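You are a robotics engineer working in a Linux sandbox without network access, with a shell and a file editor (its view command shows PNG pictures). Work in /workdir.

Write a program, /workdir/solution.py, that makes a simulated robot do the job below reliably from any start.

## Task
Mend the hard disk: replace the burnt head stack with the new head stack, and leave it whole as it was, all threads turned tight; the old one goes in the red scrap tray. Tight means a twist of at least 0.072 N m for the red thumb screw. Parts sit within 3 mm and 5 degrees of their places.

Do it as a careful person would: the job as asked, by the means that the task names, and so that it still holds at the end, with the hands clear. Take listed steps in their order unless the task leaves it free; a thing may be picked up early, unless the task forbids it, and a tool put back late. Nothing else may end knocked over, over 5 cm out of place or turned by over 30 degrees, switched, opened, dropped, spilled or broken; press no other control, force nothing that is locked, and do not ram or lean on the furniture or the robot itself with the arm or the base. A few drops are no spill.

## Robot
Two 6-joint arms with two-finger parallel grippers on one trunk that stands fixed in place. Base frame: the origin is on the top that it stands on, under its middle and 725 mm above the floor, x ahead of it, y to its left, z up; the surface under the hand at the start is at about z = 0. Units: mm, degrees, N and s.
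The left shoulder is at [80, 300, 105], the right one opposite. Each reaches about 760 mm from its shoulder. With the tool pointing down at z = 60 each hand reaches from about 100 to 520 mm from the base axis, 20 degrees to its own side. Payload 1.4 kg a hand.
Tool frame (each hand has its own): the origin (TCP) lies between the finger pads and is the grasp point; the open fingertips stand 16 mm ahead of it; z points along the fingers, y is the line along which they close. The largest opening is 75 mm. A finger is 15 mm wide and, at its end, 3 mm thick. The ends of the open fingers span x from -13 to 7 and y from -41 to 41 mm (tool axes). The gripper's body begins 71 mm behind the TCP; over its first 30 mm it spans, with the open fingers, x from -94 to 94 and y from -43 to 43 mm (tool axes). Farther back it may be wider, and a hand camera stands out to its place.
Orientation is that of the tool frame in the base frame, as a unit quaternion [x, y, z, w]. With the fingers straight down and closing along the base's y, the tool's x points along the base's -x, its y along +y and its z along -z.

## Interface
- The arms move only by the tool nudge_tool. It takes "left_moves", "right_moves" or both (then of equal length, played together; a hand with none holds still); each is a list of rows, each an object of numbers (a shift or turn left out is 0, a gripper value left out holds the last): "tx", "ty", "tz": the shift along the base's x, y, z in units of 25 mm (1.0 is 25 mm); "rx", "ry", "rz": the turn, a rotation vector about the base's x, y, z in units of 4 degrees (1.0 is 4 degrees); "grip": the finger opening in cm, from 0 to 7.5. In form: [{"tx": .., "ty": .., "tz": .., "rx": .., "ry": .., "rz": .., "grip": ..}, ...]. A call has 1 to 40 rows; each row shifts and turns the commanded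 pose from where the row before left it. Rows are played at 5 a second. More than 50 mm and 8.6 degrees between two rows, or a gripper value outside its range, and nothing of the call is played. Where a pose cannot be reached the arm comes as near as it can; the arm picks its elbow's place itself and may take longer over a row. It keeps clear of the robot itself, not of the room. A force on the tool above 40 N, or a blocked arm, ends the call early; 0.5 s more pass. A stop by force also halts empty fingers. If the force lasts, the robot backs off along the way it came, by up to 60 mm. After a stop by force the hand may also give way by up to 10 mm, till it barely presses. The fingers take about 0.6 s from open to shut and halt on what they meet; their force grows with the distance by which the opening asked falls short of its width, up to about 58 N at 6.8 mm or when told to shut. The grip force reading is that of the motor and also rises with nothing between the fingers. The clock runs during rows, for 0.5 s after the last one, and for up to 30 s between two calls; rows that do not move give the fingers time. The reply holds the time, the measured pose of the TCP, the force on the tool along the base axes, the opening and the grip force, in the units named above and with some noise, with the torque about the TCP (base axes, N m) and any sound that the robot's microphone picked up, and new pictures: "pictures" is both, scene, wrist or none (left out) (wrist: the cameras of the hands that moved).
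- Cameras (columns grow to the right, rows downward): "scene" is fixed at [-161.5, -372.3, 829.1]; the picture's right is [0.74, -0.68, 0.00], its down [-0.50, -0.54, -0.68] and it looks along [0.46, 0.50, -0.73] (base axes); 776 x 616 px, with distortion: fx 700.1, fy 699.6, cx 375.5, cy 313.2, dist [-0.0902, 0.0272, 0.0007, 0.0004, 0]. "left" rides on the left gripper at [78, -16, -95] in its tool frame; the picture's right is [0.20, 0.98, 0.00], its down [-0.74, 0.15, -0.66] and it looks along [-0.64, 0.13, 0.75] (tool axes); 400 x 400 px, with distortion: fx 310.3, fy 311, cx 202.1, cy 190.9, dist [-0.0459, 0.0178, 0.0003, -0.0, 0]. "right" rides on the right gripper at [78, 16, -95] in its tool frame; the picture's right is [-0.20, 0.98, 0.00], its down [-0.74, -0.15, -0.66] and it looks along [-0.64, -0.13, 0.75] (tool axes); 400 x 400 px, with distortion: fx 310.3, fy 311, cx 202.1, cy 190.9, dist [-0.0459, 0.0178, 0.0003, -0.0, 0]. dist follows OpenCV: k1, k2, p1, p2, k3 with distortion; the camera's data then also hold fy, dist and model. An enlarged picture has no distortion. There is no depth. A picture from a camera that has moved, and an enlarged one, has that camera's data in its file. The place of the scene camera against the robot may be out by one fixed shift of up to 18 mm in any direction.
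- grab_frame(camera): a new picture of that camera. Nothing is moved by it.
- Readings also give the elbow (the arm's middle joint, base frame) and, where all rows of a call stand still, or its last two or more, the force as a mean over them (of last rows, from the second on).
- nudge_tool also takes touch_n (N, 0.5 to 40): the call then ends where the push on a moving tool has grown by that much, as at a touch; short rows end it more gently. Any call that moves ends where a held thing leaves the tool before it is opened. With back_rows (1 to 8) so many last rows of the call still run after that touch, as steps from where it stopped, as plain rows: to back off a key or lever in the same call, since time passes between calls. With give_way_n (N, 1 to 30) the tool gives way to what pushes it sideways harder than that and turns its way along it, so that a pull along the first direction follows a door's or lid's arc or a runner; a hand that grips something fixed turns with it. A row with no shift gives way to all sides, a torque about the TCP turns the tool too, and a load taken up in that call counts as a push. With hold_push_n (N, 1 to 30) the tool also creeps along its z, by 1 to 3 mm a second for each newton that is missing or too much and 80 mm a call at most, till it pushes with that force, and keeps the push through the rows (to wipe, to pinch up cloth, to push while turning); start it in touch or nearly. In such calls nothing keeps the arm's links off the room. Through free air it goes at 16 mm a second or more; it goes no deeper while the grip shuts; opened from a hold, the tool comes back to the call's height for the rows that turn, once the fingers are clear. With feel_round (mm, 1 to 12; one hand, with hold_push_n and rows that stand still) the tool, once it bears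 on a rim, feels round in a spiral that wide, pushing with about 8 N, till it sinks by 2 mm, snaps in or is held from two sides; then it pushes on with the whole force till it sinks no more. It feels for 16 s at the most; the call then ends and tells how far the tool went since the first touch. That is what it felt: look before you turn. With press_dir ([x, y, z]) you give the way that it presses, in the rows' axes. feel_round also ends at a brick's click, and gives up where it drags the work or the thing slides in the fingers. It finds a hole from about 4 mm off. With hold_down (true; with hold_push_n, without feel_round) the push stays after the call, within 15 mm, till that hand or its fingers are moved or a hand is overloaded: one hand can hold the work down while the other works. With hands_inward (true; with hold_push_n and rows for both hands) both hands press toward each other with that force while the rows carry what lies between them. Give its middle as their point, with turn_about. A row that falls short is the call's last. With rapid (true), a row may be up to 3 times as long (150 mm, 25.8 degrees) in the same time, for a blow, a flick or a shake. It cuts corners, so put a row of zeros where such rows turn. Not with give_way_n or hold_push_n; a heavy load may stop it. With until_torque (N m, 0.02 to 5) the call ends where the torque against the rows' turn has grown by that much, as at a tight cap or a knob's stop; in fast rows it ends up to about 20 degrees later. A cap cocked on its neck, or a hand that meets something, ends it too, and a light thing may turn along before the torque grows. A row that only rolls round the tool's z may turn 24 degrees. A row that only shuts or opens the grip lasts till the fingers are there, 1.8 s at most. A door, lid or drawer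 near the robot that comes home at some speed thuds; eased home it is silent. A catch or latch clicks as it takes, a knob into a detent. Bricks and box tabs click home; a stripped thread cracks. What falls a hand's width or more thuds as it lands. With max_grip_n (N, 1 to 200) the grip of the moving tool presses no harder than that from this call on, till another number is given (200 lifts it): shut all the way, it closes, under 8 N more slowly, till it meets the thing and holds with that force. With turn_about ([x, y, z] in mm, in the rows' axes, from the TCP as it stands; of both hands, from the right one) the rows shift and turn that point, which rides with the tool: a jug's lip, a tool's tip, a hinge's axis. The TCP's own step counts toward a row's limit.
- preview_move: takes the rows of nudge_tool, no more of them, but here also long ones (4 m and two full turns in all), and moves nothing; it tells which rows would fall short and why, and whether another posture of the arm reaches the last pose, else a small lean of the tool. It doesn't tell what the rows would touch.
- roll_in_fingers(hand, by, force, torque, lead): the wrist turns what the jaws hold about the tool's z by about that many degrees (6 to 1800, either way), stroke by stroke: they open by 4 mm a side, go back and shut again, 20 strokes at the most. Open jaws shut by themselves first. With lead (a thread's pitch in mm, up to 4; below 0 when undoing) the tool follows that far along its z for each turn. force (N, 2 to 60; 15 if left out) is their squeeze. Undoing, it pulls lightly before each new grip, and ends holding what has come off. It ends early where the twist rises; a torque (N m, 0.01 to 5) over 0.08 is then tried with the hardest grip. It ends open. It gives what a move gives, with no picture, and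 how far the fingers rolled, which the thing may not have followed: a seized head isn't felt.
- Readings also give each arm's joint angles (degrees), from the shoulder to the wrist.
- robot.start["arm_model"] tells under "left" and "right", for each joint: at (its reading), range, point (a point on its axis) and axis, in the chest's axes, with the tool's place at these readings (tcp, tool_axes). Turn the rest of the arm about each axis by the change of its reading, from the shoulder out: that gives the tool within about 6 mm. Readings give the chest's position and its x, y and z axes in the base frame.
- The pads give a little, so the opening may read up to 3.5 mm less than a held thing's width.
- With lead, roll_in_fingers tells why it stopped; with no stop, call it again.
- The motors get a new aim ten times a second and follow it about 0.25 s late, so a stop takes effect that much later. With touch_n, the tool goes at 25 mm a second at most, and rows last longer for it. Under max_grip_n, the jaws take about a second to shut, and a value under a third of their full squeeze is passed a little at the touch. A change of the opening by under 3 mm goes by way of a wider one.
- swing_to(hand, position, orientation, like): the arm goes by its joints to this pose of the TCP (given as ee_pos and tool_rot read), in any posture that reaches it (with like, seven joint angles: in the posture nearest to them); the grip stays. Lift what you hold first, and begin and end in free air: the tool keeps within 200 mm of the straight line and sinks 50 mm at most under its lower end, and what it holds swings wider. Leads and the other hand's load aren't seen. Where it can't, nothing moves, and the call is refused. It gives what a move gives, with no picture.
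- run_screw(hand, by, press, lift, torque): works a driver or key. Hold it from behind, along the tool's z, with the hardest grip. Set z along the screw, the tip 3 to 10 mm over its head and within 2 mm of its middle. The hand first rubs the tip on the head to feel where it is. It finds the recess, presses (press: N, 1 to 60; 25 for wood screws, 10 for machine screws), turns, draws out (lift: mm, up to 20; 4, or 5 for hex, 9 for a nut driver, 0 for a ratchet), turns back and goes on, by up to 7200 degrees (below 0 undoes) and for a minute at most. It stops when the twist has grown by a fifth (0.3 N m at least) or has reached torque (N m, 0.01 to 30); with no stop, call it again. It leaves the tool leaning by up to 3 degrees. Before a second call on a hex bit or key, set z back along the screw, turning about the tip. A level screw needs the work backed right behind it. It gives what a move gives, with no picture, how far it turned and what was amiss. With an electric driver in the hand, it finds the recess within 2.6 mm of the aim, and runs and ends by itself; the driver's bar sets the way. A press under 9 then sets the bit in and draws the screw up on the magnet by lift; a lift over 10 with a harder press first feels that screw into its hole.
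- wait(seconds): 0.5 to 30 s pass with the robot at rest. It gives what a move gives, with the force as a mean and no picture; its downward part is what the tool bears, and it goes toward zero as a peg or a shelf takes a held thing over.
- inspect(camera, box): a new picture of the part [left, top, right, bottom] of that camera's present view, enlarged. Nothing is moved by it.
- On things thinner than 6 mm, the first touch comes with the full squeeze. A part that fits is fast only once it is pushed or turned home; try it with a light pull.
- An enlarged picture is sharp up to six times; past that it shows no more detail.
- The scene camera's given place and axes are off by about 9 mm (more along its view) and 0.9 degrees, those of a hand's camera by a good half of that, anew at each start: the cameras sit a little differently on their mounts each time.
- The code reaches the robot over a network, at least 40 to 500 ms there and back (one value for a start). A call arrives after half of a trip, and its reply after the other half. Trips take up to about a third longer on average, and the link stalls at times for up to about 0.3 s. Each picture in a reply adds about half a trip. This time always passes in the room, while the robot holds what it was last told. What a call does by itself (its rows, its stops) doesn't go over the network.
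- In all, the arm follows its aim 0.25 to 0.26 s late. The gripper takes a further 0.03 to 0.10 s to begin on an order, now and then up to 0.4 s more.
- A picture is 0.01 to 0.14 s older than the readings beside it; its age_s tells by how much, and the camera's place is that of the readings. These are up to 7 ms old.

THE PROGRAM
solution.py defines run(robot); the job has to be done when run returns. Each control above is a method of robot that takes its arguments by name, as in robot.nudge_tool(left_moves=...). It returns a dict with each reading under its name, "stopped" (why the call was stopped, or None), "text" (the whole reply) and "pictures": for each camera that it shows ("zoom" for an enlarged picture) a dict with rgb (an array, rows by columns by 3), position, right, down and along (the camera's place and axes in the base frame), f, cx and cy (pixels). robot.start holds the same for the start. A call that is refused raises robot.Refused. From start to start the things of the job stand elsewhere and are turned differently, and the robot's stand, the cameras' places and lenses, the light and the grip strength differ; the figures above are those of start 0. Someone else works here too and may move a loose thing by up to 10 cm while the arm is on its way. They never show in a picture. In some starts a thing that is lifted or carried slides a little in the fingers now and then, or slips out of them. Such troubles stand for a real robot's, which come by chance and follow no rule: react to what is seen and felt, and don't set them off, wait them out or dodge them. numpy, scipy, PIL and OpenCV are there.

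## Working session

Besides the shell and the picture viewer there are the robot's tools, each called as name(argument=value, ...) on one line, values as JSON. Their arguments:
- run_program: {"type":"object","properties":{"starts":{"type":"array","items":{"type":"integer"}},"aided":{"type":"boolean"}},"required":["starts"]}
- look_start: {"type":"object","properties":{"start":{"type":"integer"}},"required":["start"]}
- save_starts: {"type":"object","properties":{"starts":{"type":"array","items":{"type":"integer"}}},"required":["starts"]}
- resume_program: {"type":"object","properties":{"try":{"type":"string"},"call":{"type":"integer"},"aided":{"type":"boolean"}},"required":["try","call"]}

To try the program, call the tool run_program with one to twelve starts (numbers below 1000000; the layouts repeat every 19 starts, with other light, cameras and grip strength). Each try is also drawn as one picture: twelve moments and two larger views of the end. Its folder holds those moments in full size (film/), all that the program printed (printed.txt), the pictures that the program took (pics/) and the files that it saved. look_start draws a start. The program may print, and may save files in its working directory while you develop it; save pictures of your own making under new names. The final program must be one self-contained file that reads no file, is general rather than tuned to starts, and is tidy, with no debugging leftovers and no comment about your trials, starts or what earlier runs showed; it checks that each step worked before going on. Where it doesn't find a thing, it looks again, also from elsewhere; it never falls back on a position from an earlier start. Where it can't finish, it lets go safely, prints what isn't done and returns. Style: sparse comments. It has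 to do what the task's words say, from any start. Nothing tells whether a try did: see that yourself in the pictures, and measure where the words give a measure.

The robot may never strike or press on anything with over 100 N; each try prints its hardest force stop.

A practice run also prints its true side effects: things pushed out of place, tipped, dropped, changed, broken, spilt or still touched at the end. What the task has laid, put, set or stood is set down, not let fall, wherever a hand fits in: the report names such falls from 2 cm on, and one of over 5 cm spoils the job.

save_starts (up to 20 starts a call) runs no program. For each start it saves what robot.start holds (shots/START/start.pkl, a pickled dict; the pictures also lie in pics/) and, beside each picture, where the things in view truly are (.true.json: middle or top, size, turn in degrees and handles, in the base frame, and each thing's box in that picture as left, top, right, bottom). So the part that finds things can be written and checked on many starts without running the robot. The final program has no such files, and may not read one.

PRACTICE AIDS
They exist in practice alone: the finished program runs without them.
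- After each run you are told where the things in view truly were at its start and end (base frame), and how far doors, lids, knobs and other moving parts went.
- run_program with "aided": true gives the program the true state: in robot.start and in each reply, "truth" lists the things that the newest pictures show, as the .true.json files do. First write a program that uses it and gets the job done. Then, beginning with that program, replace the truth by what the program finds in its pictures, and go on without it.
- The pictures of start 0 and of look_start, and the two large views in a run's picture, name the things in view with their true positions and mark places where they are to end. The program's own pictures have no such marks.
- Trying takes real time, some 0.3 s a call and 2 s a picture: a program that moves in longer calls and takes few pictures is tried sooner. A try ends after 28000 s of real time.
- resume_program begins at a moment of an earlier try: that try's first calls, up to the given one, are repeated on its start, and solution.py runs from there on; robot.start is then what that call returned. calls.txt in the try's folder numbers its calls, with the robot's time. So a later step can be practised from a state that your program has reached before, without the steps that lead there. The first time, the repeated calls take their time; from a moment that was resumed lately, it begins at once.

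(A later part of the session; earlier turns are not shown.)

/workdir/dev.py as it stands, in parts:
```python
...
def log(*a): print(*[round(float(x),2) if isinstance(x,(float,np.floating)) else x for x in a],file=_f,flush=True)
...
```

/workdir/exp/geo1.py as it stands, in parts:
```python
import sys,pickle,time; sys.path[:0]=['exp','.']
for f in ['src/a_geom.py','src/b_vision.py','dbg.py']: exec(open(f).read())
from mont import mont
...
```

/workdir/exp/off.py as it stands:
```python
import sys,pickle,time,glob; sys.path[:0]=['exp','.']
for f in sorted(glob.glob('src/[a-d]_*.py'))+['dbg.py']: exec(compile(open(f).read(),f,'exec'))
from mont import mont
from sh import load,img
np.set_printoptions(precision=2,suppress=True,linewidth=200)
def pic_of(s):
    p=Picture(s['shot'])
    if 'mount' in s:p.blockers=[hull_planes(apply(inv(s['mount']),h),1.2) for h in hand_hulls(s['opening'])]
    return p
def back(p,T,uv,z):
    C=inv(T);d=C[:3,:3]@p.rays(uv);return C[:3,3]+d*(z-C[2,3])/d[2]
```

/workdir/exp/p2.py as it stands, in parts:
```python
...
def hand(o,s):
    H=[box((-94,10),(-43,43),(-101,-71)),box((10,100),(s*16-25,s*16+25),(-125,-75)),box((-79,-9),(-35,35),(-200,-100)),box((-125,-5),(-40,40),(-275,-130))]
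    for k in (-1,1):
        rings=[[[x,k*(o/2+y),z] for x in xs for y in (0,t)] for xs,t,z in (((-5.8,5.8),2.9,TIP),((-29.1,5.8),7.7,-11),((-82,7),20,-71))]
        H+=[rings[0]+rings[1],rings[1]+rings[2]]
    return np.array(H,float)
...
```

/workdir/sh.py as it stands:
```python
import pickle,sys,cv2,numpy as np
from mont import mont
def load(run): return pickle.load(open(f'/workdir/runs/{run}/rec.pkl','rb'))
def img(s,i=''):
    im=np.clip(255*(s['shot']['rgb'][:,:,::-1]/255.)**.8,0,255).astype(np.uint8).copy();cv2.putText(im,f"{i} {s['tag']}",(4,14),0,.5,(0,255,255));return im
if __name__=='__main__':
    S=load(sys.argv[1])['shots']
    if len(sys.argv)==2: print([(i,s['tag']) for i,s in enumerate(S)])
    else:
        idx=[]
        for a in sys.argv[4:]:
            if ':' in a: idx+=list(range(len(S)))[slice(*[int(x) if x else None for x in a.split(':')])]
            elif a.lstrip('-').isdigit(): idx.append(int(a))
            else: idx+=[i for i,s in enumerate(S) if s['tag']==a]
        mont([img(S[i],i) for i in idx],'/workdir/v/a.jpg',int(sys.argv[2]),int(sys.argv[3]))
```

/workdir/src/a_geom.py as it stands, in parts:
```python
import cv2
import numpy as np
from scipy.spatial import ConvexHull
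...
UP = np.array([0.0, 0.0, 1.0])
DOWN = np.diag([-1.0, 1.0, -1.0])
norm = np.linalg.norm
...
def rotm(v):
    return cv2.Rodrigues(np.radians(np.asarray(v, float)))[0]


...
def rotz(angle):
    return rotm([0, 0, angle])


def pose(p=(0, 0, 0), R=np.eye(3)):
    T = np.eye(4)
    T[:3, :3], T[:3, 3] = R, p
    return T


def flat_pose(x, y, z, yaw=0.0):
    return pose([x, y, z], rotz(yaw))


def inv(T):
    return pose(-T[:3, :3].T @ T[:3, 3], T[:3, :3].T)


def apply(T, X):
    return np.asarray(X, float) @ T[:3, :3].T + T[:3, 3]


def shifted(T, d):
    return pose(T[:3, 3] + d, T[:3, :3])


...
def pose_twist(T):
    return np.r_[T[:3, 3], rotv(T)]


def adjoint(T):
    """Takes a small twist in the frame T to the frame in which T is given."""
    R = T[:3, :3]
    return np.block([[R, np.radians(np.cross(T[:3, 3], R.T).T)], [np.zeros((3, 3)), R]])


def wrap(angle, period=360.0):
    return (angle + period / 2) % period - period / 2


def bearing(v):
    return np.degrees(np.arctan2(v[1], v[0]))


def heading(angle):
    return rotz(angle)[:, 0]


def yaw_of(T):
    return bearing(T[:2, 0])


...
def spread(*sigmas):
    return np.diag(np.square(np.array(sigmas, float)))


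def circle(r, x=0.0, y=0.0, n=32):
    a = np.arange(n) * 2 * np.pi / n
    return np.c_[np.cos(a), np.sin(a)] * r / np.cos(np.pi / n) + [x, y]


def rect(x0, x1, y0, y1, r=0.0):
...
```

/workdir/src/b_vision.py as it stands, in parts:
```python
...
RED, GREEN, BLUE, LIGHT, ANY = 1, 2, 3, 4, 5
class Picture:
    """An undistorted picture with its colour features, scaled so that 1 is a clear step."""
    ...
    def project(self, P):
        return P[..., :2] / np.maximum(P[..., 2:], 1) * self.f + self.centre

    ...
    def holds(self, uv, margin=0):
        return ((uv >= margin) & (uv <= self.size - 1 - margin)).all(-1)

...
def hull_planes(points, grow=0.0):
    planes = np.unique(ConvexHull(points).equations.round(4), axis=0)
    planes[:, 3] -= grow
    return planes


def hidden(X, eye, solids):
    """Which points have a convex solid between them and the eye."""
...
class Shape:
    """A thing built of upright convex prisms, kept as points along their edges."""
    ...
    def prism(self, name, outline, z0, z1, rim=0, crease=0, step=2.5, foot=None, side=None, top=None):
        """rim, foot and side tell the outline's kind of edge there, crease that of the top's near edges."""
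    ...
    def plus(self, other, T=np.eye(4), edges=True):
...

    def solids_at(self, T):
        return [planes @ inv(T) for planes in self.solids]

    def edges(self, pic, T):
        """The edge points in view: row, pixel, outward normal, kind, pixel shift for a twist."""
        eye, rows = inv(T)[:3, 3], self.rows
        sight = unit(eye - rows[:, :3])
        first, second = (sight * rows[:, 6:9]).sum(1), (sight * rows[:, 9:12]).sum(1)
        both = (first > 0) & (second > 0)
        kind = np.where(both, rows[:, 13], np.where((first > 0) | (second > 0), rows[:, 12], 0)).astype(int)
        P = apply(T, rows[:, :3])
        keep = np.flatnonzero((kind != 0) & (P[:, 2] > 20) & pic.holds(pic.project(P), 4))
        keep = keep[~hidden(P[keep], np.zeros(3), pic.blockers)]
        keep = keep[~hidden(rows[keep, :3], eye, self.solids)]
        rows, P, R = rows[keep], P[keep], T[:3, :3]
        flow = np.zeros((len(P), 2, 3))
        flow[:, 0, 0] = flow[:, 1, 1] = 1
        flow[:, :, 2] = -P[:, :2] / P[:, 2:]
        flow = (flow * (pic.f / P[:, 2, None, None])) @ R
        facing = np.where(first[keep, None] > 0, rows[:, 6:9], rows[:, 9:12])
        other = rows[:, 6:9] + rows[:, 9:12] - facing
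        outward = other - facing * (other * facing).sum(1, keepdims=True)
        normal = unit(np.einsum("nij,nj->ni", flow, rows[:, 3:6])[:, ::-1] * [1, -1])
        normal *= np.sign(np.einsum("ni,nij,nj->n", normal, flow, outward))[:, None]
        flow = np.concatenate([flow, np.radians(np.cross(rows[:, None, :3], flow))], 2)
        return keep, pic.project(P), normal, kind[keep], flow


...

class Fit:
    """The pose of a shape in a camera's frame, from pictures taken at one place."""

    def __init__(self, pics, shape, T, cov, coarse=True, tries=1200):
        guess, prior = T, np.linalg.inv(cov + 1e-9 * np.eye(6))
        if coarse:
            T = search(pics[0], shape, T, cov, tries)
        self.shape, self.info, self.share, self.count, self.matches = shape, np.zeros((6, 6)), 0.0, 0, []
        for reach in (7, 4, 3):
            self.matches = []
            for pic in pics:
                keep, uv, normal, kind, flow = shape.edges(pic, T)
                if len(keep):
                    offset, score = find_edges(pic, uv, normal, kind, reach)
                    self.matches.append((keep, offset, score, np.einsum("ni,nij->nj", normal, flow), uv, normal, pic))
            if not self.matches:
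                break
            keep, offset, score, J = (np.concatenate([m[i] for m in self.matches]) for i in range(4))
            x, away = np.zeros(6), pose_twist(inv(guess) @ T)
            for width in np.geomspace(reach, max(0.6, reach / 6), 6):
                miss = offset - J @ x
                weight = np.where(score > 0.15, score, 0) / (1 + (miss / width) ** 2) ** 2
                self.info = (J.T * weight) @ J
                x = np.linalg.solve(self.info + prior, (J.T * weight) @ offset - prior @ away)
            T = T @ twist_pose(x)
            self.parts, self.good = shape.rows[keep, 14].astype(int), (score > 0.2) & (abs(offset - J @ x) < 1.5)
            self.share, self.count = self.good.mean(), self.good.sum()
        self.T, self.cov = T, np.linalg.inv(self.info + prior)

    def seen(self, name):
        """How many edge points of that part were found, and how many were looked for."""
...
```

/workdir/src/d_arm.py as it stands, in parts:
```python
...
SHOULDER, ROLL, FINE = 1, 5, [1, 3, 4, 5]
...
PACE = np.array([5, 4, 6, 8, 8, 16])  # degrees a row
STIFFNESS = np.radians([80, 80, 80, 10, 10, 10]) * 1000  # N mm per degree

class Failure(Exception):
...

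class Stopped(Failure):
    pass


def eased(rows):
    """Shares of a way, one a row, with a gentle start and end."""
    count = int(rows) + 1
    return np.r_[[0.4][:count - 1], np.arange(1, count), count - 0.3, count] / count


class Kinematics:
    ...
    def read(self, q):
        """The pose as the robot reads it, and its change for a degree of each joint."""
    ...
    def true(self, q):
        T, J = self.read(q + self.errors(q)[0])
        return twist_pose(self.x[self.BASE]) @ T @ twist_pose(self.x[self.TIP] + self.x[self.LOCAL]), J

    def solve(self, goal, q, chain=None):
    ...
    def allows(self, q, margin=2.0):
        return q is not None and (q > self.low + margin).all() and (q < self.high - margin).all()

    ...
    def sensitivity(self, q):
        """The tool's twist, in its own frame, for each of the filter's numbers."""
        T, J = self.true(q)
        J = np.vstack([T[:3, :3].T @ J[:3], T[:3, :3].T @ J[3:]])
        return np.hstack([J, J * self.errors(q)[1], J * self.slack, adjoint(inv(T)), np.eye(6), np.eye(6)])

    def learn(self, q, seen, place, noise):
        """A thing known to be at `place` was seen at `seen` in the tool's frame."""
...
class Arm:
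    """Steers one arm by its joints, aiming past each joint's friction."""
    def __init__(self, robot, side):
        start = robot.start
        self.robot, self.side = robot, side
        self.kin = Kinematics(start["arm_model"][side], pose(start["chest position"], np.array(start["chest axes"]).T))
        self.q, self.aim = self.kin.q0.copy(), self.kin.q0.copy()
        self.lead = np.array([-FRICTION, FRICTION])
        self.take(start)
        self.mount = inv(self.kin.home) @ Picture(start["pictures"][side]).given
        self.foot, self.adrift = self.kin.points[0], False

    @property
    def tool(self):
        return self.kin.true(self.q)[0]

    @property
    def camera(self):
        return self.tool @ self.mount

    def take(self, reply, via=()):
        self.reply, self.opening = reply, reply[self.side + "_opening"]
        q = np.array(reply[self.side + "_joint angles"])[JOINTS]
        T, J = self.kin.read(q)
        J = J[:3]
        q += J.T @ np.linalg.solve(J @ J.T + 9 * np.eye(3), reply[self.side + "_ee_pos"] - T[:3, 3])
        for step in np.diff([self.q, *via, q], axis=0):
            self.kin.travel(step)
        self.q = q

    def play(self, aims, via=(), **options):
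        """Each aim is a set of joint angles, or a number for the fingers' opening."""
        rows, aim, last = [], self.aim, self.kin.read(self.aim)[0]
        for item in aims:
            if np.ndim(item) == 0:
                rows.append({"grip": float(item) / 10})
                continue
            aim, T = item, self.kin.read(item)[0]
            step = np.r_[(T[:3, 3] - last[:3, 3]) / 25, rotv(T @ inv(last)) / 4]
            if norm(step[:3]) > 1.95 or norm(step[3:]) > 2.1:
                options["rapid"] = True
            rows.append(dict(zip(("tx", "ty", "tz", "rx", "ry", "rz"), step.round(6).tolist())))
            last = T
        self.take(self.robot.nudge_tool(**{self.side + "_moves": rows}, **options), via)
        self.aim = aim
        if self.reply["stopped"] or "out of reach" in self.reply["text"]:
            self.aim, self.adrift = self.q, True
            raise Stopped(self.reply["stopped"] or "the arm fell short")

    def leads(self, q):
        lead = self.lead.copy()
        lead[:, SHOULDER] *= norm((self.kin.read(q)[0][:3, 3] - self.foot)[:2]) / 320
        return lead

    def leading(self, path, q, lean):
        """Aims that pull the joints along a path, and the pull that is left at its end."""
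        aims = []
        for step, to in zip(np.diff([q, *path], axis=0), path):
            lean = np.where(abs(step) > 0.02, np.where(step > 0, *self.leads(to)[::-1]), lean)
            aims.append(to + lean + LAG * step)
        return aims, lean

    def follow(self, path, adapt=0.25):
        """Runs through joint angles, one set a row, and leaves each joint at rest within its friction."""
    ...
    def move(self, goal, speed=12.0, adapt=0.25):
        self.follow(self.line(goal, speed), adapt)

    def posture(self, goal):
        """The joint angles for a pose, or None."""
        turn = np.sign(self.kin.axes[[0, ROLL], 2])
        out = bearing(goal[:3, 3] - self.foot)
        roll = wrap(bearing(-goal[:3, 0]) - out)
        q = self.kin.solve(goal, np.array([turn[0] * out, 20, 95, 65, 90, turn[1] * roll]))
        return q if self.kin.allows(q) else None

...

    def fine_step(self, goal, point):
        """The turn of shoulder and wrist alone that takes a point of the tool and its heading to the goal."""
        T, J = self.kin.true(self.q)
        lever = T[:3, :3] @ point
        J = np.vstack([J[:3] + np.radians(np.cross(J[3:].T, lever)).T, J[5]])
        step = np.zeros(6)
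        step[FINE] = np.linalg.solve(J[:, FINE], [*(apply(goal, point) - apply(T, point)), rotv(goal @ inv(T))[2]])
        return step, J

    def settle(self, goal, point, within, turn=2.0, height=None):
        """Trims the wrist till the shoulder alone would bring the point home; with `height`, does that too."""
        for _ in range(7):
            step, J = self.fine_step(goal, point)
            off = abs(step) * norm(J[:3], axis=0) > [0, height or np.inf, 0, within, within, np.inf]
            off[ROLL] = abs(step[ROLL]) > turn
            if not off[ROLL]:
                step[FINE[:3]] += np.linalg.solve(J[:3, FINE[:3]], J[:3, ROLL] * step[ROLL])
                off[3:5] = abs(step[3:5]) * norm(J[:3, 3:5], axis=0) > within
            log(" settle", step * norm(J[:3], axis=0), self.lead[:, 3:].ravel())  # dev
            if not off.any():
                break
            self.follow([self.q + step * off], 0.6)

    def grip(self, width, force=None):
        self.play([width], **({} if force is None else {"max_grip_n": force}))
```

View /workdir/v/a.jpg

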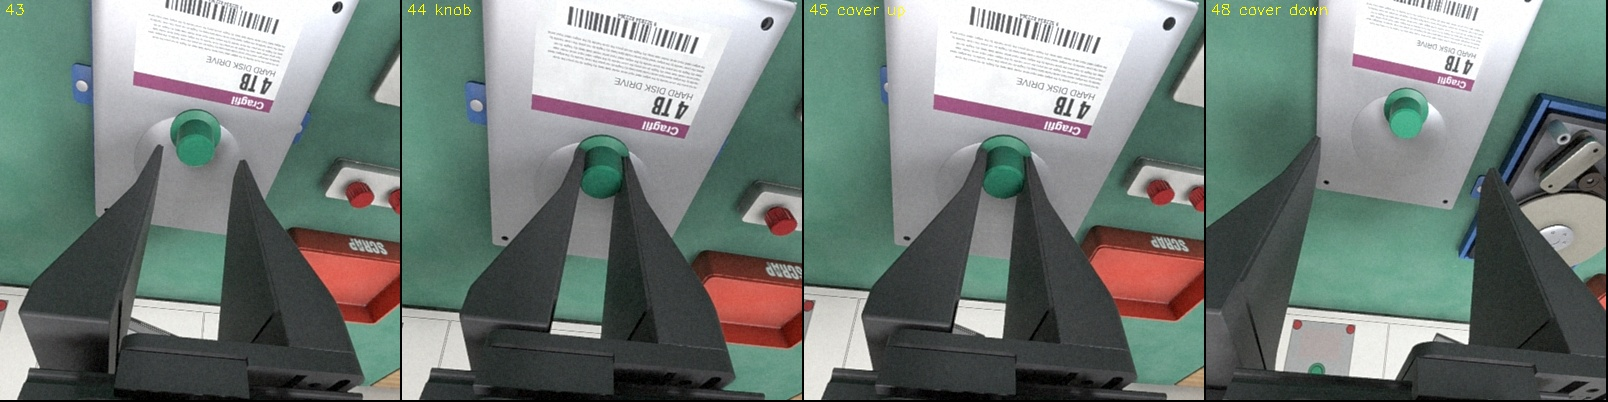

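View /workdir/v/b.jpg

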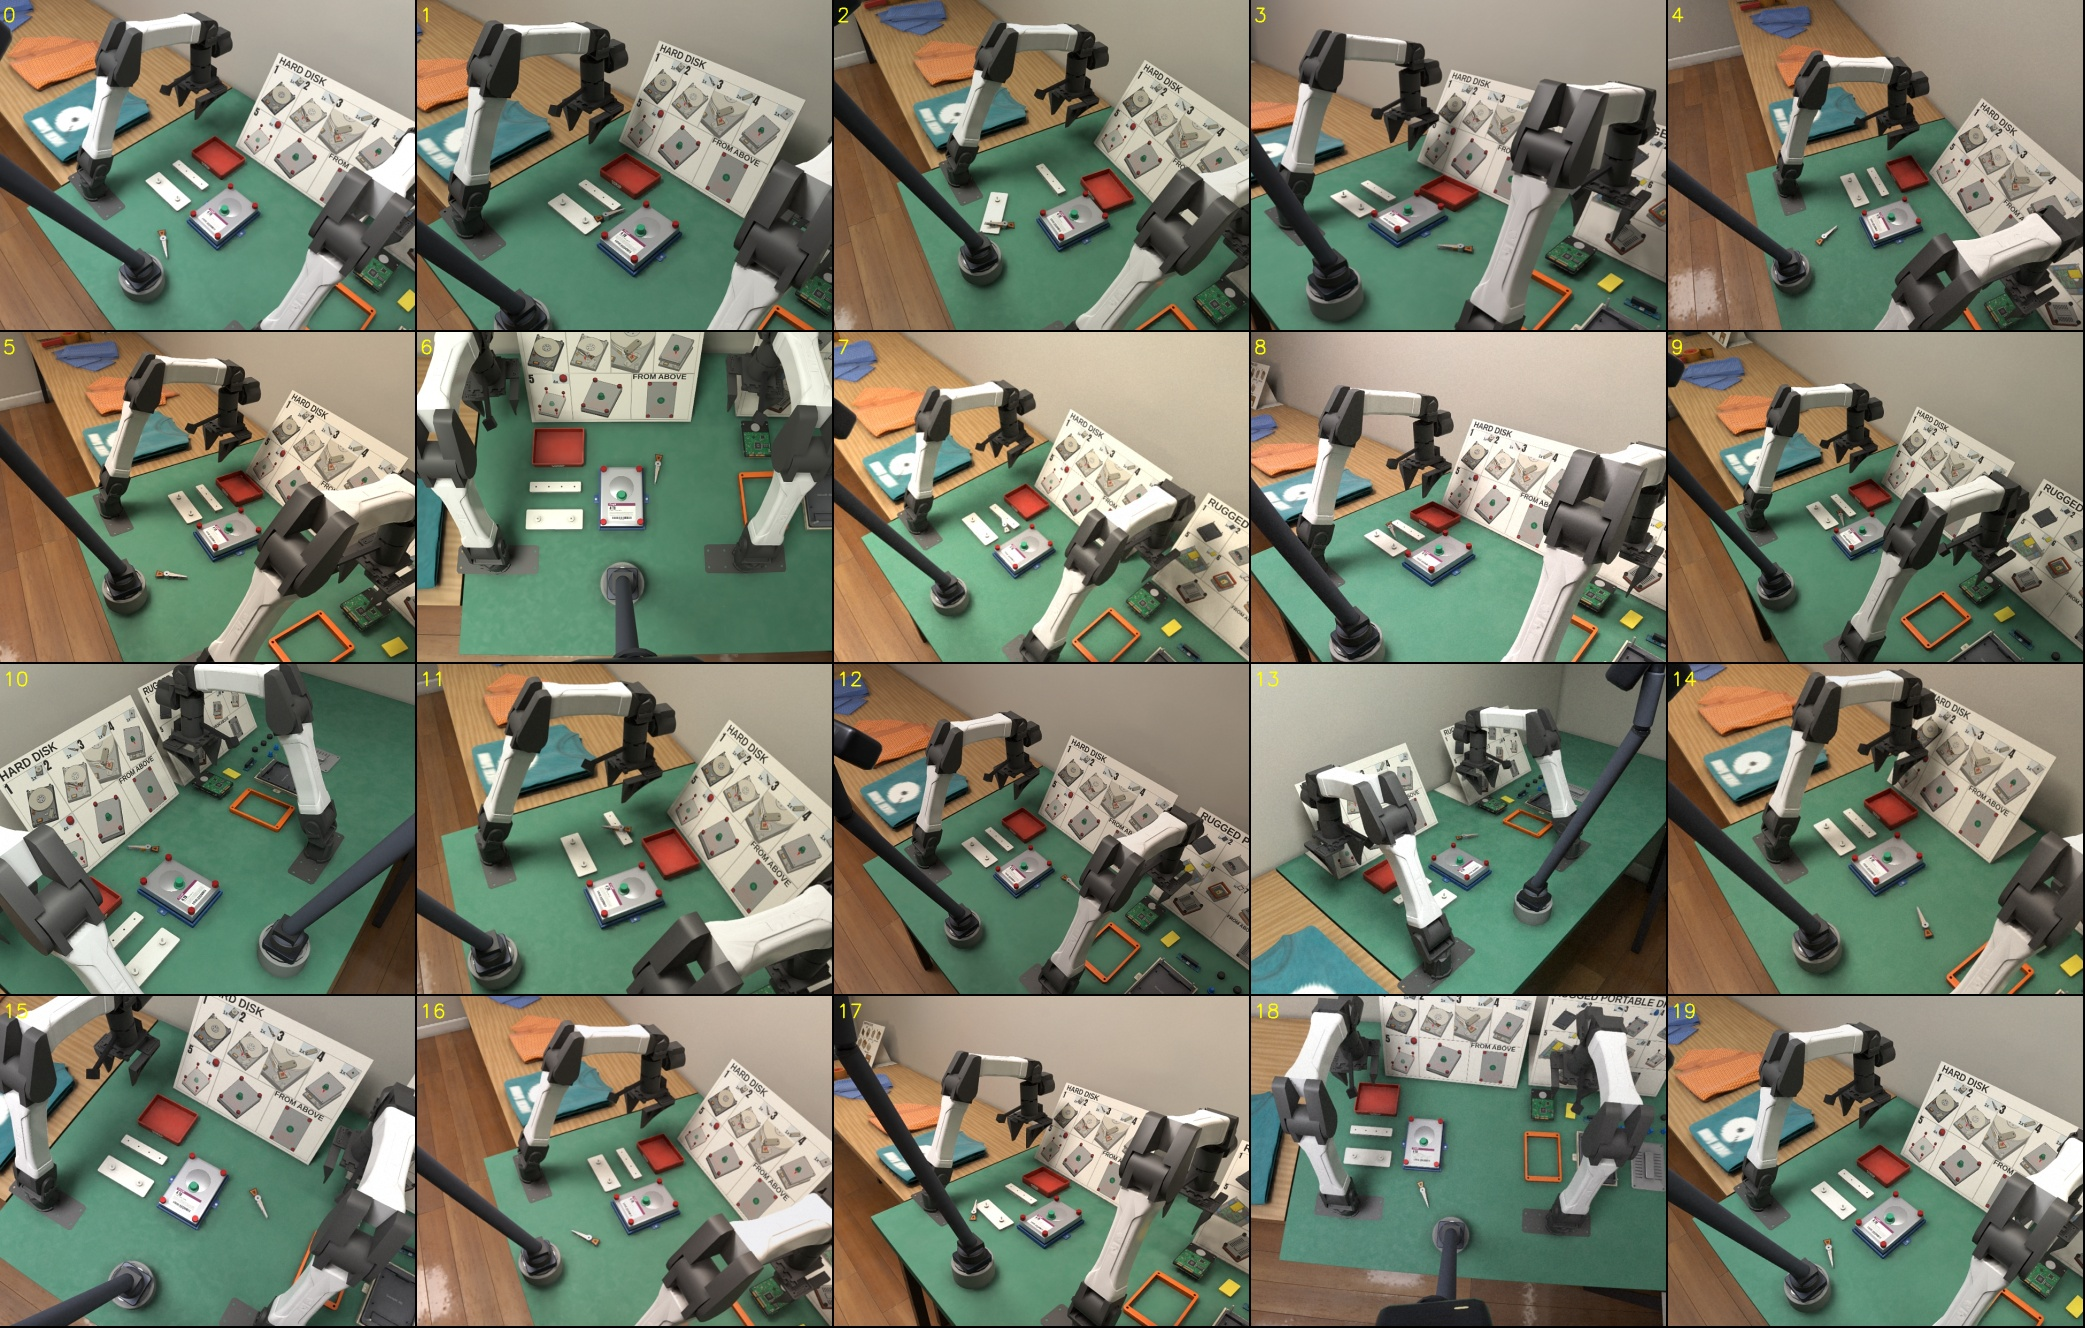

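```bash
cd /workdir && cp -r src src_old1 && python3 - <<'EOF'
s=open('src/b_vision.py').read()
s=s.replace('''    def solids_at(self, T):''','''    @property
    def middle(self):
        return (self.rows[:, :3].min(0) + self.rows[:, :3].max(0)) / 2

    @property
    def radius(self):
        return norm(self.rows[:, :3] - self.middle, axis=1).max()

    def distance(self, X):
        """A lower bound of each point's distance from the shape."""
        return np.min([(X @ planes[:, :3].T + planes[:, 3]).max(-1) for planes in self.solids], 0)

    def solids_at(self, T):''')
s=s.replace('''class Fit:''','''def plan_view(pic, camera, grid, blur):
    """The picture's features at a grid of points, and which of them it shows."""
    P = apply(inv(camera), grid)
    uv, sigma = pic.project(P).astype(np.float32), blur * pic.f / max(np.median(P[..., 2]), 100)
    maps = [cv2.remap(cv2.GaussianBlur(f, (0, 0), sigma), uv, None, cv2.INTER_LINEAR, borderMode=cv2.BORDER_REPLICATE)
            for f in pic.features]
    return maps, pic.holds(uv)


def sweep(pic, camera, shape, centre, half, rest=np.eye(4), count=3):
    """The places within a square where the shape's outline stands out best, each with its score."""
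    cell, middle = max(0.8, shape.radius / 28), apply(rest, shape.middle)
    origin, n, pad = np.r_[centre[:2], middle[2]], int(half / cell), 45
    steps = np.arange(-n - pad, n + pad + 1) * cell
    maps, shown = plan_view(pic, camera, origin + np.stack(np.meshgrid(steps, steps, 0, indexing="ij"), -1)[:, :, 0], 0.4 * cell)

    @functools.cache
    def response(kind, way):
        dx, dy, _ = 1.2 * heading(22.5 * way)
        inner, outer = (cv2.warpAffine(maps[abs(kind) - 1], np.array([[1, 0, k * dy], [0, 1, k * dx]]), shown.shape,
                                       borderMode=cv2.BORDER_REPLICATE) for k in (1, -1))
        step = abs(inner - outer) if kind == ANY else (inner - outer) * (1 if kind > 0 else -1)
        return step.clip(-0.3, 1) * shown

    def cells(uv):
        rays = pic.rays(uv) @ camera[:3, :3].T
        return (camera[:3, 3] - origin + rays * (origin[2] - camera[2, 3]) / rays[:, 2:])[:, :2] / cell

    def placed(i, j, yaw):
        return flat_pose(*(origin[:2] + np.array([i, j]) * cell), middle[2], yaw) @ pose(-middle) @ rest

    yaws, size, found = np.arange(0, 360, 5), 2 * n + 1, []
    scores = np.zeros((len(yaws), size, size), np.float32)
    for score, yaw in zip(scores, yaws):
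        _, uv, normal, kind, _ = shape.edges(pic, inv(camera) @ placed(0, 0, yaw), anywhere=True)
        at = cells(uv)
        ways = np.rint(bearing((cells(uv + normal[:, ::-1] * [-1, 1]) - at).T) / 22.5 + 4).astype(int) % 16
        at = (np.rint(at).astype(int) + pad).clip(0, 2 * pad)
        some = range(0, len(uv), max(1, len(uv) // 120))
        for k in some:
            score += response(int(kind[k]), int(ways[k]))[at[k, 0]:, at[k, 1]:][:size, :size]
        score /= max(len(some), 1)
    best = scores.max(0)
    for _ in range(count):
        i, j = np.unravel_index(best.argmax(), best.shape)
        found.append((best[i, j], placed(i - n, j - n, yaws[scores[:, i, j].argmax()])))
        best[max(0, i - 8):i + 9, max(0, j - 8):j + 9] = -1
    return found


class Fit:''')
s=s.replace('def edges(self, pic, T):','def edges(self, pic, T, anywhere=False):')
s=s.replace('''        keep = np.flatnonzero((kind != 0) & (P[:, 2] > 20) & pic.holds(pic.project(P), 4))
        keep = keep[~hidden(P[keep], np.zeros(3), pic.blockers)]
''','''        keep = np.flatnonzero((kind != 0) & (P[:, 2] > 20))
        if not anywhere:
            keep = keep[pic.holds(pic.project(P[keep]), 4)]
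            keep = keep[~hidden(P[keep], np.zeros(3), pic.blockers)]
''')
open('src/b_vision.py','w').write(s)
s=open('src/a_geom.py').read()
s=s.replace('import cv2\n','import functools\nimport itertools\n\nimport cv2\n',1)
s=s.rstrip('\n')+'''


def wedge(x0, half0, x1, half1):
    return np.array([[x0, -half0], [x1, -half1], [x1, half1], [x0, half0]], float)


'''
open('src/a_geom.py','w').write(s)
EOF
cat > src/c_models.py <<'EOF'
# ---------------------------------------------------------------- the shapes of the things

TIP = 15.8
PAD = np.array([0, 0, 10.0])  # the point between the fingers that takes a thing's grip point
POSTS = [(-66, 43.5), (66, -43.5), (-66, -43.5), (66, 43.5)]
HOLDER_HOLES = [-48, -16, 16, 48]
COVER_SEAT = flat_pose(0, 0, 13.5)
STACK_SEAT = flat_pose(-40, -8, 15, 69)
MAGNET_SEAT = STACK_SEAT @ flat_pose(-20, 0, 3)
SCREW_HOME, THREAD, PITCH = 23.0, 3.05, 0.5


def fingers(opening, kind):
    shape = Shape()
    for k in (-1, 1):
        end = rect(-5.8, 5.8, *sorted(k * (opening / 2 + np.array([0, 2.9]))))
        knee = rect(-29.1, 5.8, *sorted(k * (opening / 2 + np.array([0.5, 7.7]))))
        shape.prism("finger", knee, -11, TIP, kind, step=1, foot=0, top=end)
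    return shape


def hand_hulls(opening):
    hulls = [[[x, y, z] for z in (-68, -100) for x in (-94, 20) for y in (-44, 44)]]
    for k in (-1, 1):
        rings = [[[x, k * (opening / 2 + y), z] for x in xs for y in (0, thick)]
                 for xs, thick, z in (((-5.8, 5.8), 2.9, TIP), ((-29.1, 5.8), 7.7, -11), ((-82, 7), 34, -71))]
        hulls += [rings[0] + rings[1], rings[1] + rings[2]]
    return np.array(hulls, float)


def finger_points(opening):
    hulls = hand_hulls(opening)[1::2]
    return np.vstack([hulls[:, :4] + s * (hulls[:, 4:] - hulls[:, :4]) for s in np.linspace(0, 1.6, 12)]).reshape(-1, 3)


def cradle():
    shape = Shape().prism("cradle", rect(-78.9, 78.9, -56.15, 56.15), 0, 11.1, BLUE, step=4)
    shape.prism("tab", rect(-11, 11, -69, 69), 0, 3)
    for y in (-63.4, 63.4):
        shape.prism("bolt", circle(2.95, 0, y, 12), 3.8, 3.8, LIGHT)
    return shape


def cover():
    shape = Shape().prism("cover", rect(-73.3, 73.3, -50.6, 50.6), -0.3, 17.3, -GREEN, step=4, foot=LIGHT, side=0)
    shape.prism("label", rect(-62.06, -24.56, -33.06, 33.06), 17.3, 17.3, LIGHT)
    shape.prism("stripe", rect(-24.56, -18.06, -33.06, 33.06), 17.3, 17.3, RED)
    for x, y in POSTS:
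        shape.prism("hole", circle(2.4, x, y, 12), 17.4, 17.4, -LIGHT)
    shape.prism("knob", circle(9), 19.1, 34.4, GREEN, foot=0)
    return shape.prism("flange", circle(12.95), 17.3, 19.1, GREEN)


def body():
    shape = Shape().prism("rim", rect(-73.3, 73.3, -50.6, 50.6), 5, 13.2)
    for x, y in POSTS:
        shape.prism("post", circle(4.5, x, y), 14, 25.5, side=ANY).prism("post", circle(3.66, x, y, 16), 28.5, 28.5, ANY)
        shape.prism("post", circle(1.76, x, y, 12), 28.5, 28.5, -LIGHT)
    shape.prism("floor", rect(-69.45, 69.45, -47, 47), 13.9, 13.9, LIGHT, step=4)
    shape.prism("socket", rect(-66.3, -53.7, 8.2, 31.8, 1), 13.9, 19.2, -LIGHT)
    shape.prism("socket", rect(-64.55, -55.45, 11.9, 28.1), 19.2, 19.2, -BLUE, step=1.5)
    shape.prism("platter", circle(47.5, 21, 0, 96), 18, 23.8, ANY, ANY, step=4, foot=0, side=0)
    shape.prism("spindle", circle(16, 21), 25.2, 25.2, ANY)
    bay = Shape().prism("washer", circle(6.97), -0.07, -0.07, ANY)
    bay.prism("pivot", circle(2.05, n=24), 0, 9, side=ANY, step=1.5).prism("pivot", circle(1.27, n=12), 10.84, 10.84, ANY)
    bay.prism("yoke", rect(-27.9, -12.1, -20.9, 20.9, 4.75), -1, 2.67, ANY, foot=0, side=0)
    for k in (-1, 1):
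        bay.prism("ramp", rect(45.1, 52, 4 * k - 1.45, 4 * k + 1.45), -1.1, 11.1, -BLUE, step=1.5)
        bay.prism("pin", circle(1.57, -20, 16.6 * k, 24), 3, 6.5, side=ANY, step=1)
    return shape.plus(bay, STACK_SEAT)


def stack(outline, wire):
    """The origin is the foot of its bore, and x points to the heads."""
    shape = Shape().prism("hub", circle(7.45), 0, 12.8, outline, ANY, foot=ANY)
    shape.prism("bore", circle(2.15, n=16), 12.8, 12.8, -LIGHT)
    shape.prism("arms", wedge(5, 4.86, 52, 0.88), 2.2, 10.85, outline, side=0, step=1.6)
    shape.prism("coil", wedge(-26.55, 10.05, -6, 4.57), 7, 7.7, outline, side=0, step=1.5)
    shape.prism("wire", wedge(-24.8, 8, -10, 3.9), 7.7, 7.7, wire, step=1.5)
    return shape.prism("wire", wedge(-21.3, 3.9, -14, 1.74), 7.7, 7.7, -wire, step=1.5)


def magnet():
    shape = Shape().prism("plate", rect(-7.85, 7.85, -20.8, 20.8, 4.75), 6.08, 10.36, ANY, step=1.5)
    for y in (-16.55, 16.55):
        shape.prism("dot", circle(1.44, 0, y, 16), 10.6, 10.6, -LIGHT)
        shape.prism("boss", circle(3.88, 0, y, 24), -0.1, 6.08, foot=ANY, side=ANY, step=1.5)
    return shape


def screw():
    """The origin is its tip."""
    shape = Shape().prism("head", circle(7.26, n=96), 11.45, 20.7, RED, step=1, side=0)
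    shape.prism("face", circle(6.46, n=48), 21.7, 21.7, ANY)
    return shape.prism("shaft", circle(1.52, n=24), 0.43, 11.45, foot=ANY)


def holder():
    shape = Shape().prism("bar", rect(-64, 64, -13, 13, 3), 0, 11.8, -GREEN, step=3)
    for x in HOLDER_HOLES:
        shape.prism("hole", circle(2.1, x, 0, 16), 12, 12, -LIGHT)
    return shape


def tray():
    return Shape().prism("tray", rect(-64, 64, -49, 49, 5), 0, 24, RED, step=3, side=0, top=rect(-65, 65, -50, 50, 5))


TRUNK = Shape().prism("pole", circle(24), 0, 800).prism("foot", circle(44), 0, 45)
HAND_RIM = np.array([[x, y, -80] for x in np.linspace(-94, 10, 5) for y in (-43, 0, 43)] + [[90, -25, -95], [90, 25, -95]])


EOF
python3 - <<'EOF'
s=open('/workdir/src/d_arm.py').read()
s=s.replace('''        self.mount = inv(self.kin.home) @ Picture(start["pictures"][side]).given
        self.foot, self.adrift = self.kin.points[0], False
''','''        self.foot = self.kin.points[0]
        self.outward = np.eye(6)[0] * np.sign(self.foot[1] * self.kin.axes[0, 2])
''')
s=s.replace('''    @property
    def camera(self):
        return self.tool @ self.mount

''','')
s=s.replace('''        self.take(self.robot.nudge_tool(**{self.side + "_moves": rows}, **options), via)
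        self.aim = aim
        if self.reply["stopped"] or "out of reach" in self.reply["text"]:
            self.aim, self.adrift = self.q, True
            raise Stopped(self.reply["stopped"] or "the arm fell short")
''','''        try:
            self.take(self.robot.nudge_tool(**{self.side + "_moves": rows}, **options), via)
        except self.robot.Refused as refusal:
            raise Failure(f"a move was refused: {refusal}")
        self.aim = aim
        if self.reply["stopped"] or "out of reach" in self.reply["text"]:
            reason, self.aim = self.reply["stopped"] or "the arm fell short", self.q
            self.restate_aim()
            raise Failure(reason)

    def restate_aim(self):
        """Rows are relative and may be cut short, so this gives the robot the aim as a whole pose."""
        T = self.kin.read(self.aim)[0]
        try:
            self.take(self.robot.swing_to(hand=self.side, position=T[:3, 3].tolist(), like=np.insert(self.aim, 2, 0).tolist(),
                                          orientation=Rotation.from_matrix(T[:3, :3]).as_quat().tolist()))
        except self.robot.Refused as refusal:
            print(f"The {self.side} arm could not be given its pose anew: {refusal}")
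''')
s=s.replace('''class Stopped(Failure):
    pass


''','')
i=s.index('    def posture(self');j=s.index('    def fine_step')
s=s[:i]+'''    def near_trunk(self, q):
        T = self.kin.read(q)[0]
        return norm(T[:2, 3]) < 170 and TRUNK.distance(apply(T, np.vstack([HAND_RIM, finger_points(30)]))).min() < 16

    def posture(self, goal, margin=3.0):
        """The joint angles for a pose, or None."""
        turn = np.sign(self.kin.axes[[0, ROLL], 2])
        out = bearing(goal[:3, 3] - self.foot)
        roll = wrap(bearing(-goal[:3, 0]) - out)
        if abs(roll) > 140 or norm(apply(goal, [-44, 0, -240])[:2] - self.foot[:2]) > 540:
            return None
        q = self.kin.solve(goal, np.array([turn[0] * out, 20, 95, 65, 90, turn[1] * roll]))
        return q if self.kin.allows(q, margin) and not self.near_trunk(q) else None

    def reaches(self, goal, above=25):
        return all(self.posture(shifted(goal, UP * z), 7) is not None for z in (above, 0))

    def cleared(self, q, height):
        """Those joint angles, raised to that height and swung off the trunk."""
        for _ in range(3):
            T, J = self.kin.true(q)
            q = q + np.eye(6)[SHOULDER] * max(0, height - T[2, 3]) / J[2, SHOULDER]
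        while self.near_trunk(q):
            q = q + self.outward
        return q

    def travel(self, goal, height=TRAVEL):
        """Up, over by the joints no lower than that height, and down. The goal is a pose or joint angles."""
        end = goal if goal.ndim == 1 else self.posture(goal)
        if end is None:
            raise Failure("a pose is out of reach")
        stops, path = [self.q, self.cleared(self.q, height), self.cleared(end, height), end], []
        for i, (a, b) in enumerate(zip(stops, stops[1:])):
            if i == 1 or abs(b - a).max() > 0.02:
                leg = [a + s * (b - a) for s in eased((abs(b - a) / PACE).max())]
                path += [self.cleared(q, height) for q in leg] if i == 1 else leg
        self.follow(path)

    def go(self, goal, height=TRAVEL):
        """Straight if it is near, else over the top."""
        way = pose_twist(inv(self.tool) @ goal)
        if norm((goal - self.tool)[:2, 3]) < 20 and norm(way[3:]) < 25:
            self.move(goal, 8)
        else:
            self.travel(goal, height)

    def rise(self, by, speed=4.0):
        self.move(shifted(self.tool, UP * by), speed, 0)

    def park(self):
        rest = self.kin.q0 + 70 * self.outward
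        if abs(rest - self.q).max() > 5:
            self.travel(rest, 100)
            self.restate_aim()

'''+s[j:]
s=s.replace('''    def grip(self''','''    def dip(self, by, point):
        """Lowers a point of the tool by the shoulder alone, which leaves the other joints as they were trimmed."""
        J = self.fine_step(self.tool, point)[1]
        self.follow([self.q - np.eye(6)[SHOULDER] * s * by / J[2, SHOULDER] for s in eased(max(2, abs(by) / 2))], 0)

    def strain(self, force, point):
        """How far each aim must lie past its joint for a point of the tool to bear on a thing with that force."""
        T, J = self.kin.true(self.q)
        return (np.degrees(J[:3].T) + np.cross(J[3:].T, T[:3, :3] @ point)) @ force / STIFFNESS

    def ease_to(self, aim, rows=5):
        self.play([self.aim + s * (aim - self.aim) for s in eased(rows)])

    def grip(self''')
s=s.replace('''STIFFNESS = ''','''TRAVEL = 84.0
STIFFNESS = ''')
s=s.replace('''            log(" settle", step * norm(J[:3], axis=0), self.lead[:, 3:].ravel())  # dev''','''            log("   settle", step * norm(J[:3], axis=0), step[ROLL])  # dev''')
open('/workdir/src/d_arm.py','w').write(s)
EOF
cat > src/e_hand.py <<'EOF'
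# ---------------------------------------------------------------- cameras and hands

KNOWN = spread(1.5, 1.5, 1, 0.4, 0.4, 1)
ROUGH = spread(6, 6, 3, 1.5, 1.5, 5)
ASKEW = spread(6, 6, 6, 8, 8, 6)


def grasp(z, yaw=0.0, lean=0.0, x=0.0):
    """The tool's pose on a thing. At yaw 180 the camera is on the thing's +x side; a lean below 0 lowers the camera."""
    return pose([x, 0, z], rotz(yaw) @ DOWN @ rotm([0, lean, 0])) @ pose(-PAD)


class Thing:
    def __init__(self, name, shape, grasps=(), width=0.0, opening=0.0, force=35.0):
        self.name, self.shape, self.grasps = name, shape, list(grasps)
        self.width, self.opening, self.force = width, opening, force
        self.T = None

    @property
    def middle(self):
        return apply(self.T, self.shape.middle)


def best_fit(pics, shape, T, doubts, enough=0.8):
    """Fits with ever more doubt about the guess till most of the outline is found."""
    best = None
    for doubt in doubts:
        fit = Fit(pics, shape, T, doubt, tries=2500)
        fit = Fit(pics, shape, fit.T, doubt, coarse=False)
        if best is None or fit.quality > best.quality + 0.03:
            best = fit
        if best.quality > enough:
            break
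    note_fit(best, pics, T)  # dev
    return best


class Eye:
    def __init__(self, robot, name):
        self.robot, self.name = robot, name
        self.wide = Picture(robot.start["pictures"][name])

    def picture(self, box=None):
        box = [0, 0, *self.wide.size] if box is None else box
        return Picture(self.robot.inspect(camera=self.name, box=[int(b) for b in box])["pictures"]["zoom"])

    def zoom(self, point, radius):
        P, size = apply(inv(self.camera), point), self.wide.size
        half = size * np.clip(radius * self.wide.f / max(P[2], 1) / size.min(), 1 / 12, 1 / 2)
        uv = self.wide.project(P).clip(half, size - half)
        return self.picture([*(uv - half), *(uv + half)])

    def measure(self, thing, doubts=(KNOWN, ROUGH), pics=None, least=0.55):
        """Updates the thing's pose, if it is seen near where it was thought to be."""
        pics = pics or [self.zoom(thing.middle, thing.shape.radius + 14)]
        fit = best_fit(pics, thing.shape, inv(self.camera) @ thing.T, doubts)
        log("  measure", self.name, thing.name, fit.quality, fit.count, pose_twist(inv(thing.T) @ self.camera @ fit.T))  # dev
        if fit.quality >= least:
            thing.T = self.camera @ fit.T
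        return fit.quality >= least

    def spot(self, thing, views, rests=(np.eye(4),), doubts=(ROUGH, ASKEW)):
        """Seeks the thing in views, each a picture with the middle and half width of a square on the table."""
        found = []
        for (pic, centre, half), rest in itertools.product(views, rests):
            found += [(score, pic, T) for score, T in sweep(pic, self.camera, thing.shape, centre, half, rest)]
        found.sort(key=lambda f: -f[0])
        log("  spot", thing.name, [(round(float(s), 2), T[:2, 3].round()) for s, _, T in found[:5]])  # dev
        for score, pic, T in found[:3]:
            likely = Thing(thing.name, thing.shape)
            likely.T = T
            if score > 0.2 and self.measure(likely, doubts, least=0.6):
                thing.T = likely.T
                return True
        return False


class Overhead(Eye):
    def __init__(self, robot):
        super().__init__(robot, "scene")
        self.camera = self.wide.given

    def survey(self):
        centres = [np.array([x, y, 0.0]) for x in (160, 390) for y in (-160, 70, 300)]
        return [(self.zoom(centre, 215), centre, 120) for centre in centres]


class Hand(Arm, Eye):
    def __init__(self, robot, side):
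        Arm.__init__(self, robot, side)
        Eye.__init__(self, robot, side)
        self.mount = inv(self.kin.home) @ self.wide.given
        self.held, self.hold = None, None
        self.mounted = self.aligned = False

    @property
    def camera(self):
        return self.tool @ self.mount

    def picture(self, box=None):
        pic = super().picture(box)
        pic.blockers = [hull_planes(apply(inv(self.mount), hull), 1.2) for hull in hand_hulls(self.opening)]
        return pic

    def past_load(self, pic):
        """Marks what the held thing hides in the picture."""
        if self.held:
            pic.blockers += [hull_planes(apply(inv(self.mount) @ self.hold, c), 0.8) for c in self.held.shape.corners]
        return pic

    def find_mount(self):
        """Finds from the fingers' outline how the camera sits on the hand."""
        pics = [Eye.picture(self), Eye.picture(self, np.tile(self.wide.size, 2) * [0.175, 0.075, 0.825, 0.725])]
        fit = Fit(pics, fingers(self.opening, -LIGHT), inv(self.mount), spread(4, 4, 4, 0.2, 0.2, 0.2))
        fit = Fit(pics, fingers(self.opening, ANY), fit.T, spread(2, 2, 2, 0.2, 0.2, 0.2), coarse=False)
        log("mount", self.side, pose_twist(inv(self.mount) @ inv(fit.T)), fit.quality)  # dev
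        if fit.quality > 0.7:
            self.mount, self.mounted = inv(fit.T), True

    def sight(self, landmark, pic=None):
        """Corrects the arm's model by a look at a thing whose place is known."""
        H = adjoint(inv(landmark.T) @ self.tool) @ self.kin.sensitivity(self.q)
        doubt = H @ self.kin.cov @ H.T + spread(1, 1, 1, 0.3, 0.3, 0.3)
        pic = pic or self.past_load(self.picture())
        fit = best_fit([pic], landmark.shape, inv(self.camera) @ landmark.T, (doubt, 2 * doubt, 5 * doubt), 0.65)
        log("  sight", self.side, fit.quality, fit.count, pose_twist(inv(landmark.T) @ self.camera @ fit.T))  # dev
        if fit.quality > 0.5:
            noise = np.linalg.inv(fit.info + 1e-3 * np.eye(6)) + spread(0.15, 0.15, 0.1, 0.04, 0.04, 0.06)
            self.kin.learn(self.q, self.mount @ fit.T, landmark.T, noise)
        return fit.quality > 0.5

    def facing(self, point, roll=0.0):
        """An upright frame at a point, in which a grasp of yaw 0 takes about that roll of the wrist."""
        return pose(point, rotz(bearing(point - self.foot) + roll))

    def close_on(self, thing):
        self.grip(0, thing.force)
        log(" close", thing.name, self.opening, self.reply[self.side + "_grasp_force"], pose_twist(inv(thing.T) @ self.tool @ pose(PAD, DOWN))[:3])  # dev
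        if not -3.5 < self.opening - thing.width < 1.5:
            self.grip(thing.opening)
            raise Failure(f"the fingers did not close on the {thing.name}")
        self.held, self.hold = thing, inv(self.tool) @ thing.T
        self.hold[1, 3] -= apply(self.hold, apply(inv(self.hold), PAD) * [1, 0, 1])[1]

    def check_hold(self, pic=None):
        """Sees how the held thing now lies in the fingers."""
        thing = self.held
        pic = pic or self.zoom(apply(self.tool @ self.hold, thing.shape.middle), thing.shape.radius + 10)
        doubts = (spread(1, 0.4, 1, 1, 2, 2), spread(3, 0.5, 3, 3, 7, 5), spread(5, 1, 5, 5, 14, 10))
        fit = best_fit([pic], thing.shape, inv(self.mount) @ self.hold, doubts)
        log("  hold", thing.name, fit.quality, fit.count, pose_twist(inv(self.hold) @ self.mount @ fit.T), self.opening)  # dev
        if fit.quality < 0.45 or self.opening < thing.width - 5:
            raise Failure(f"the {thing.name} is not seen in the fingers")
        self.hold = self.mount @ fit.T
        thing.T = self.tool @ self.hold
        return pic

    def carry(self, place):
        self.go(place @ inv(self.hold))

    def let_go(self, rise=16.0):
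        thing = self.held
        thing.T, self.held = self.tool @ self.hold, None
        self.grip(max(thing.opening, self.opening + 4))
        self.rise(rise)

    def set_down(self, place):
        """Stands the held thing on a level surface and sees that it stays."""
        thing = self.held
        self.carry(shifted(place, UP * 24))
        self.check_hold()
        self.move(shifted(place, UP * 4) @ inv(self.hold), 6)
        for _ in range(4):
            before = self.tool[2, 3]
            self.dip(5, PAD)
            log("  down", (self.tool @ self.hold)[:3, 3] - place[:3, 3])  # dev
            if before - self.tool[2, 3] < 2.5:
                break
        self.let_go(24)
        if not self.measure(thing, (KNOWN, ROUGH, ASKEW), least=0.45):
            raise Failure(f"the {thing.name} is not where it was set down")


EOF
python3 - <<'EOF'
s=open('/workdir/src/b_vision.py').read()
s=s.replace('''        self.T, self.cov = T, np.linalg.inv(self.info + prior)
''','''        self.T, self.cov = T, np.linalg.inv(self.info + prior)
        self.quality = self.share * min(1, self.count / 35)
''')
open('/workdir/src/b_vision.py','w').write(s)
EOF
cat > exp/s1.py <<'EOF'
exec(open('exp/off.py').read())
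import json
SH={'hard disk cover':cradle().plus(cover(),COVER_SEAT),'screw holder':holder(),'red scrap tray':tray(),'new head stack':stack(-GREEN,-BLUE)}
for n in range(0,19):
    p=Picture(pickle.load(open(f'shots/{n}/start.pkl','rb'))['pictures']['scene']);tr=json.load(open(glob.glob(f'shots/{n}/pics/*scene*.true.json')[0]))['things'];out=[]
    for k,sh in SH.items():
        o=[o for o in tr if o['name']==k and 'centre' in o]
        if not o:continue
        c=np.array(o[0]['centre']);t=time.time();F=sweep(p,p.given,sh,c+[50,-60,0],120)
        out.append(f"{k[-5:]} {F[0][0]:.2f}/{F[1][0]:.2f} {norm((apply(F[0][1],sh.middle)-c)[:2]):.0f} {wrap(yaw_of(F[0][1])-o[0]['yaw']):.0f} {time.time()-t:.1f}s |")
    print(n,*out)
EOF
python3 exp/s1.py
```

```text
0 cover 0.76/0.29 23 90 0.3s | older 0.58/0.40 29 -180 0.2s |  tray 1.00/0.52 28 -180 0.1s | stack 0.63/0.52 17 158 0.5s |
1 cover 0.83/0.29 4 90 0.3s | older 0.75/0.51 7 0 0.2s |  tray 1.00/0.53 4 -180 0.1s | stack 0.56/0.53 4 156 0.5s |
2 cover 0.82/0.34 4 90 0.5s | older 0.79/0.55 4 0 0.2s |  tray 0.89/0.46 7 -180 0.2s | stack 0.54/0.52 139 94 0.6s |
3 cover 0.79/0.29 21 90 0.3s | older 0.58/0.48 21 0 0.2s |  tray 0.88/0.59 18 2 0.1s | stack 0.61/0.43 23 156 0.4s |
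4 cover 0.86/0.34 11 90 0.3s | older 0.77/0.50 11 0 0.2s |  tray 1.00/0.54 11 -180 0.1s | stack 0.64/0.52 7 159 0.4s |
5 cover 0.79/0.31 22 90 0.2s | older 0.80/0.50 28 0 0.2s |  tray 1.00/0.54 27 -180 0.1s | stack 0.67/0.52 15 160 0.5s |
6 cover 0.66/0.28 5 90 0.3s | older 0.95/0.62 3 -180 0.2s |  tray 1.00/0.52 3 -180 0.1s | stack 0.72/0.47 5 159 0.5s |
7 cover 0.76/0.31 18 90 0.3s | older 0.61/0.51 22 -178 0.2s |  tray 1.00/0.54 21 -180 0.1s | stack 0.55/0.52 161 -180 0.4s |
8 cover 0.79/0.27 3 90 0.2s | older 0.54/0.46 8 0 0.2s |  tray 0.94/0.48 11 -180 0.1s | stack 0.49/0.47 126 -93 0.5s |
9 cover 0.79/0.31 36 90 0.3s | older 0.66/0.47 38 -180 0.2s |  tray 0.99/0.55 41 -180 0.2s | stack 0.57/0.52 32 158 0.5s |
10 cover 0.94/0.36 26 90 0.3s | older 0.54/0.49 25 0 0.2s |  tray 0.50/0.39 184 90 0.2s | stack 0.63/0.44 30 158 0.5s |
11 cover 0.83/0.33 15 90 0.3s | older 0.68/0.53 18 178 0.2s |  tray 1.00/0.47 14 0 0.2s | stack 0.59/0.57 110 10 0.5s |
12 cover 0.80/0.32 40 90 0.3s | older 0.79/0.50 49 0 0.2s |  tray 1.00/0.56 48 -180 0.1s | stack 0.64/0.57 36 156 0.5s |
13 cover 0.82/0.31 43 90 0.3s | older 0.49/0.48 116 90 0.2s |  tray 0.56/0.41 47 0 0.1s | stack 0.50/0.47 183 107 0.4s |
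14 cover 0.81/0.34 42 90 0.3s | older 0.84/0.52 48 -180 0.2s |  tray 1.00/0.55 46 -180 0.1s | stack 0.74/0.59 43 160 0.6s |
15 cover 0.69/0.28 15 90 0.3s | older 0.78/0.52 20 -180 0.2s |  tray 1.00/0.51 14 -180 0.1s | stack 0.65/0.50 15 160 0.5s |
16 cover 0.80/0.32 26 90 0.3s | older 0.80/0.57 27 -180 0.2s |  tray 1.00/0.53 22 -180 0.1s | stack 0.65/0.50 32 160 0.5s |
17 cover 0.81/0.27 25 90 0.3s | older 0.66/0.47 26 0 0.2s |  tray 0.94/0.50 33 -180 0.2s | stack 0.56/0.54 21 162 0.6s |
18 cover 0.51/0.26 5 90 0.3s | older 0.65/0.53 8 -180 0.2s |  tray 0.99/0.58 5 -180 0.1s | stack 0.49/0.47 5 160 0.5s |
```

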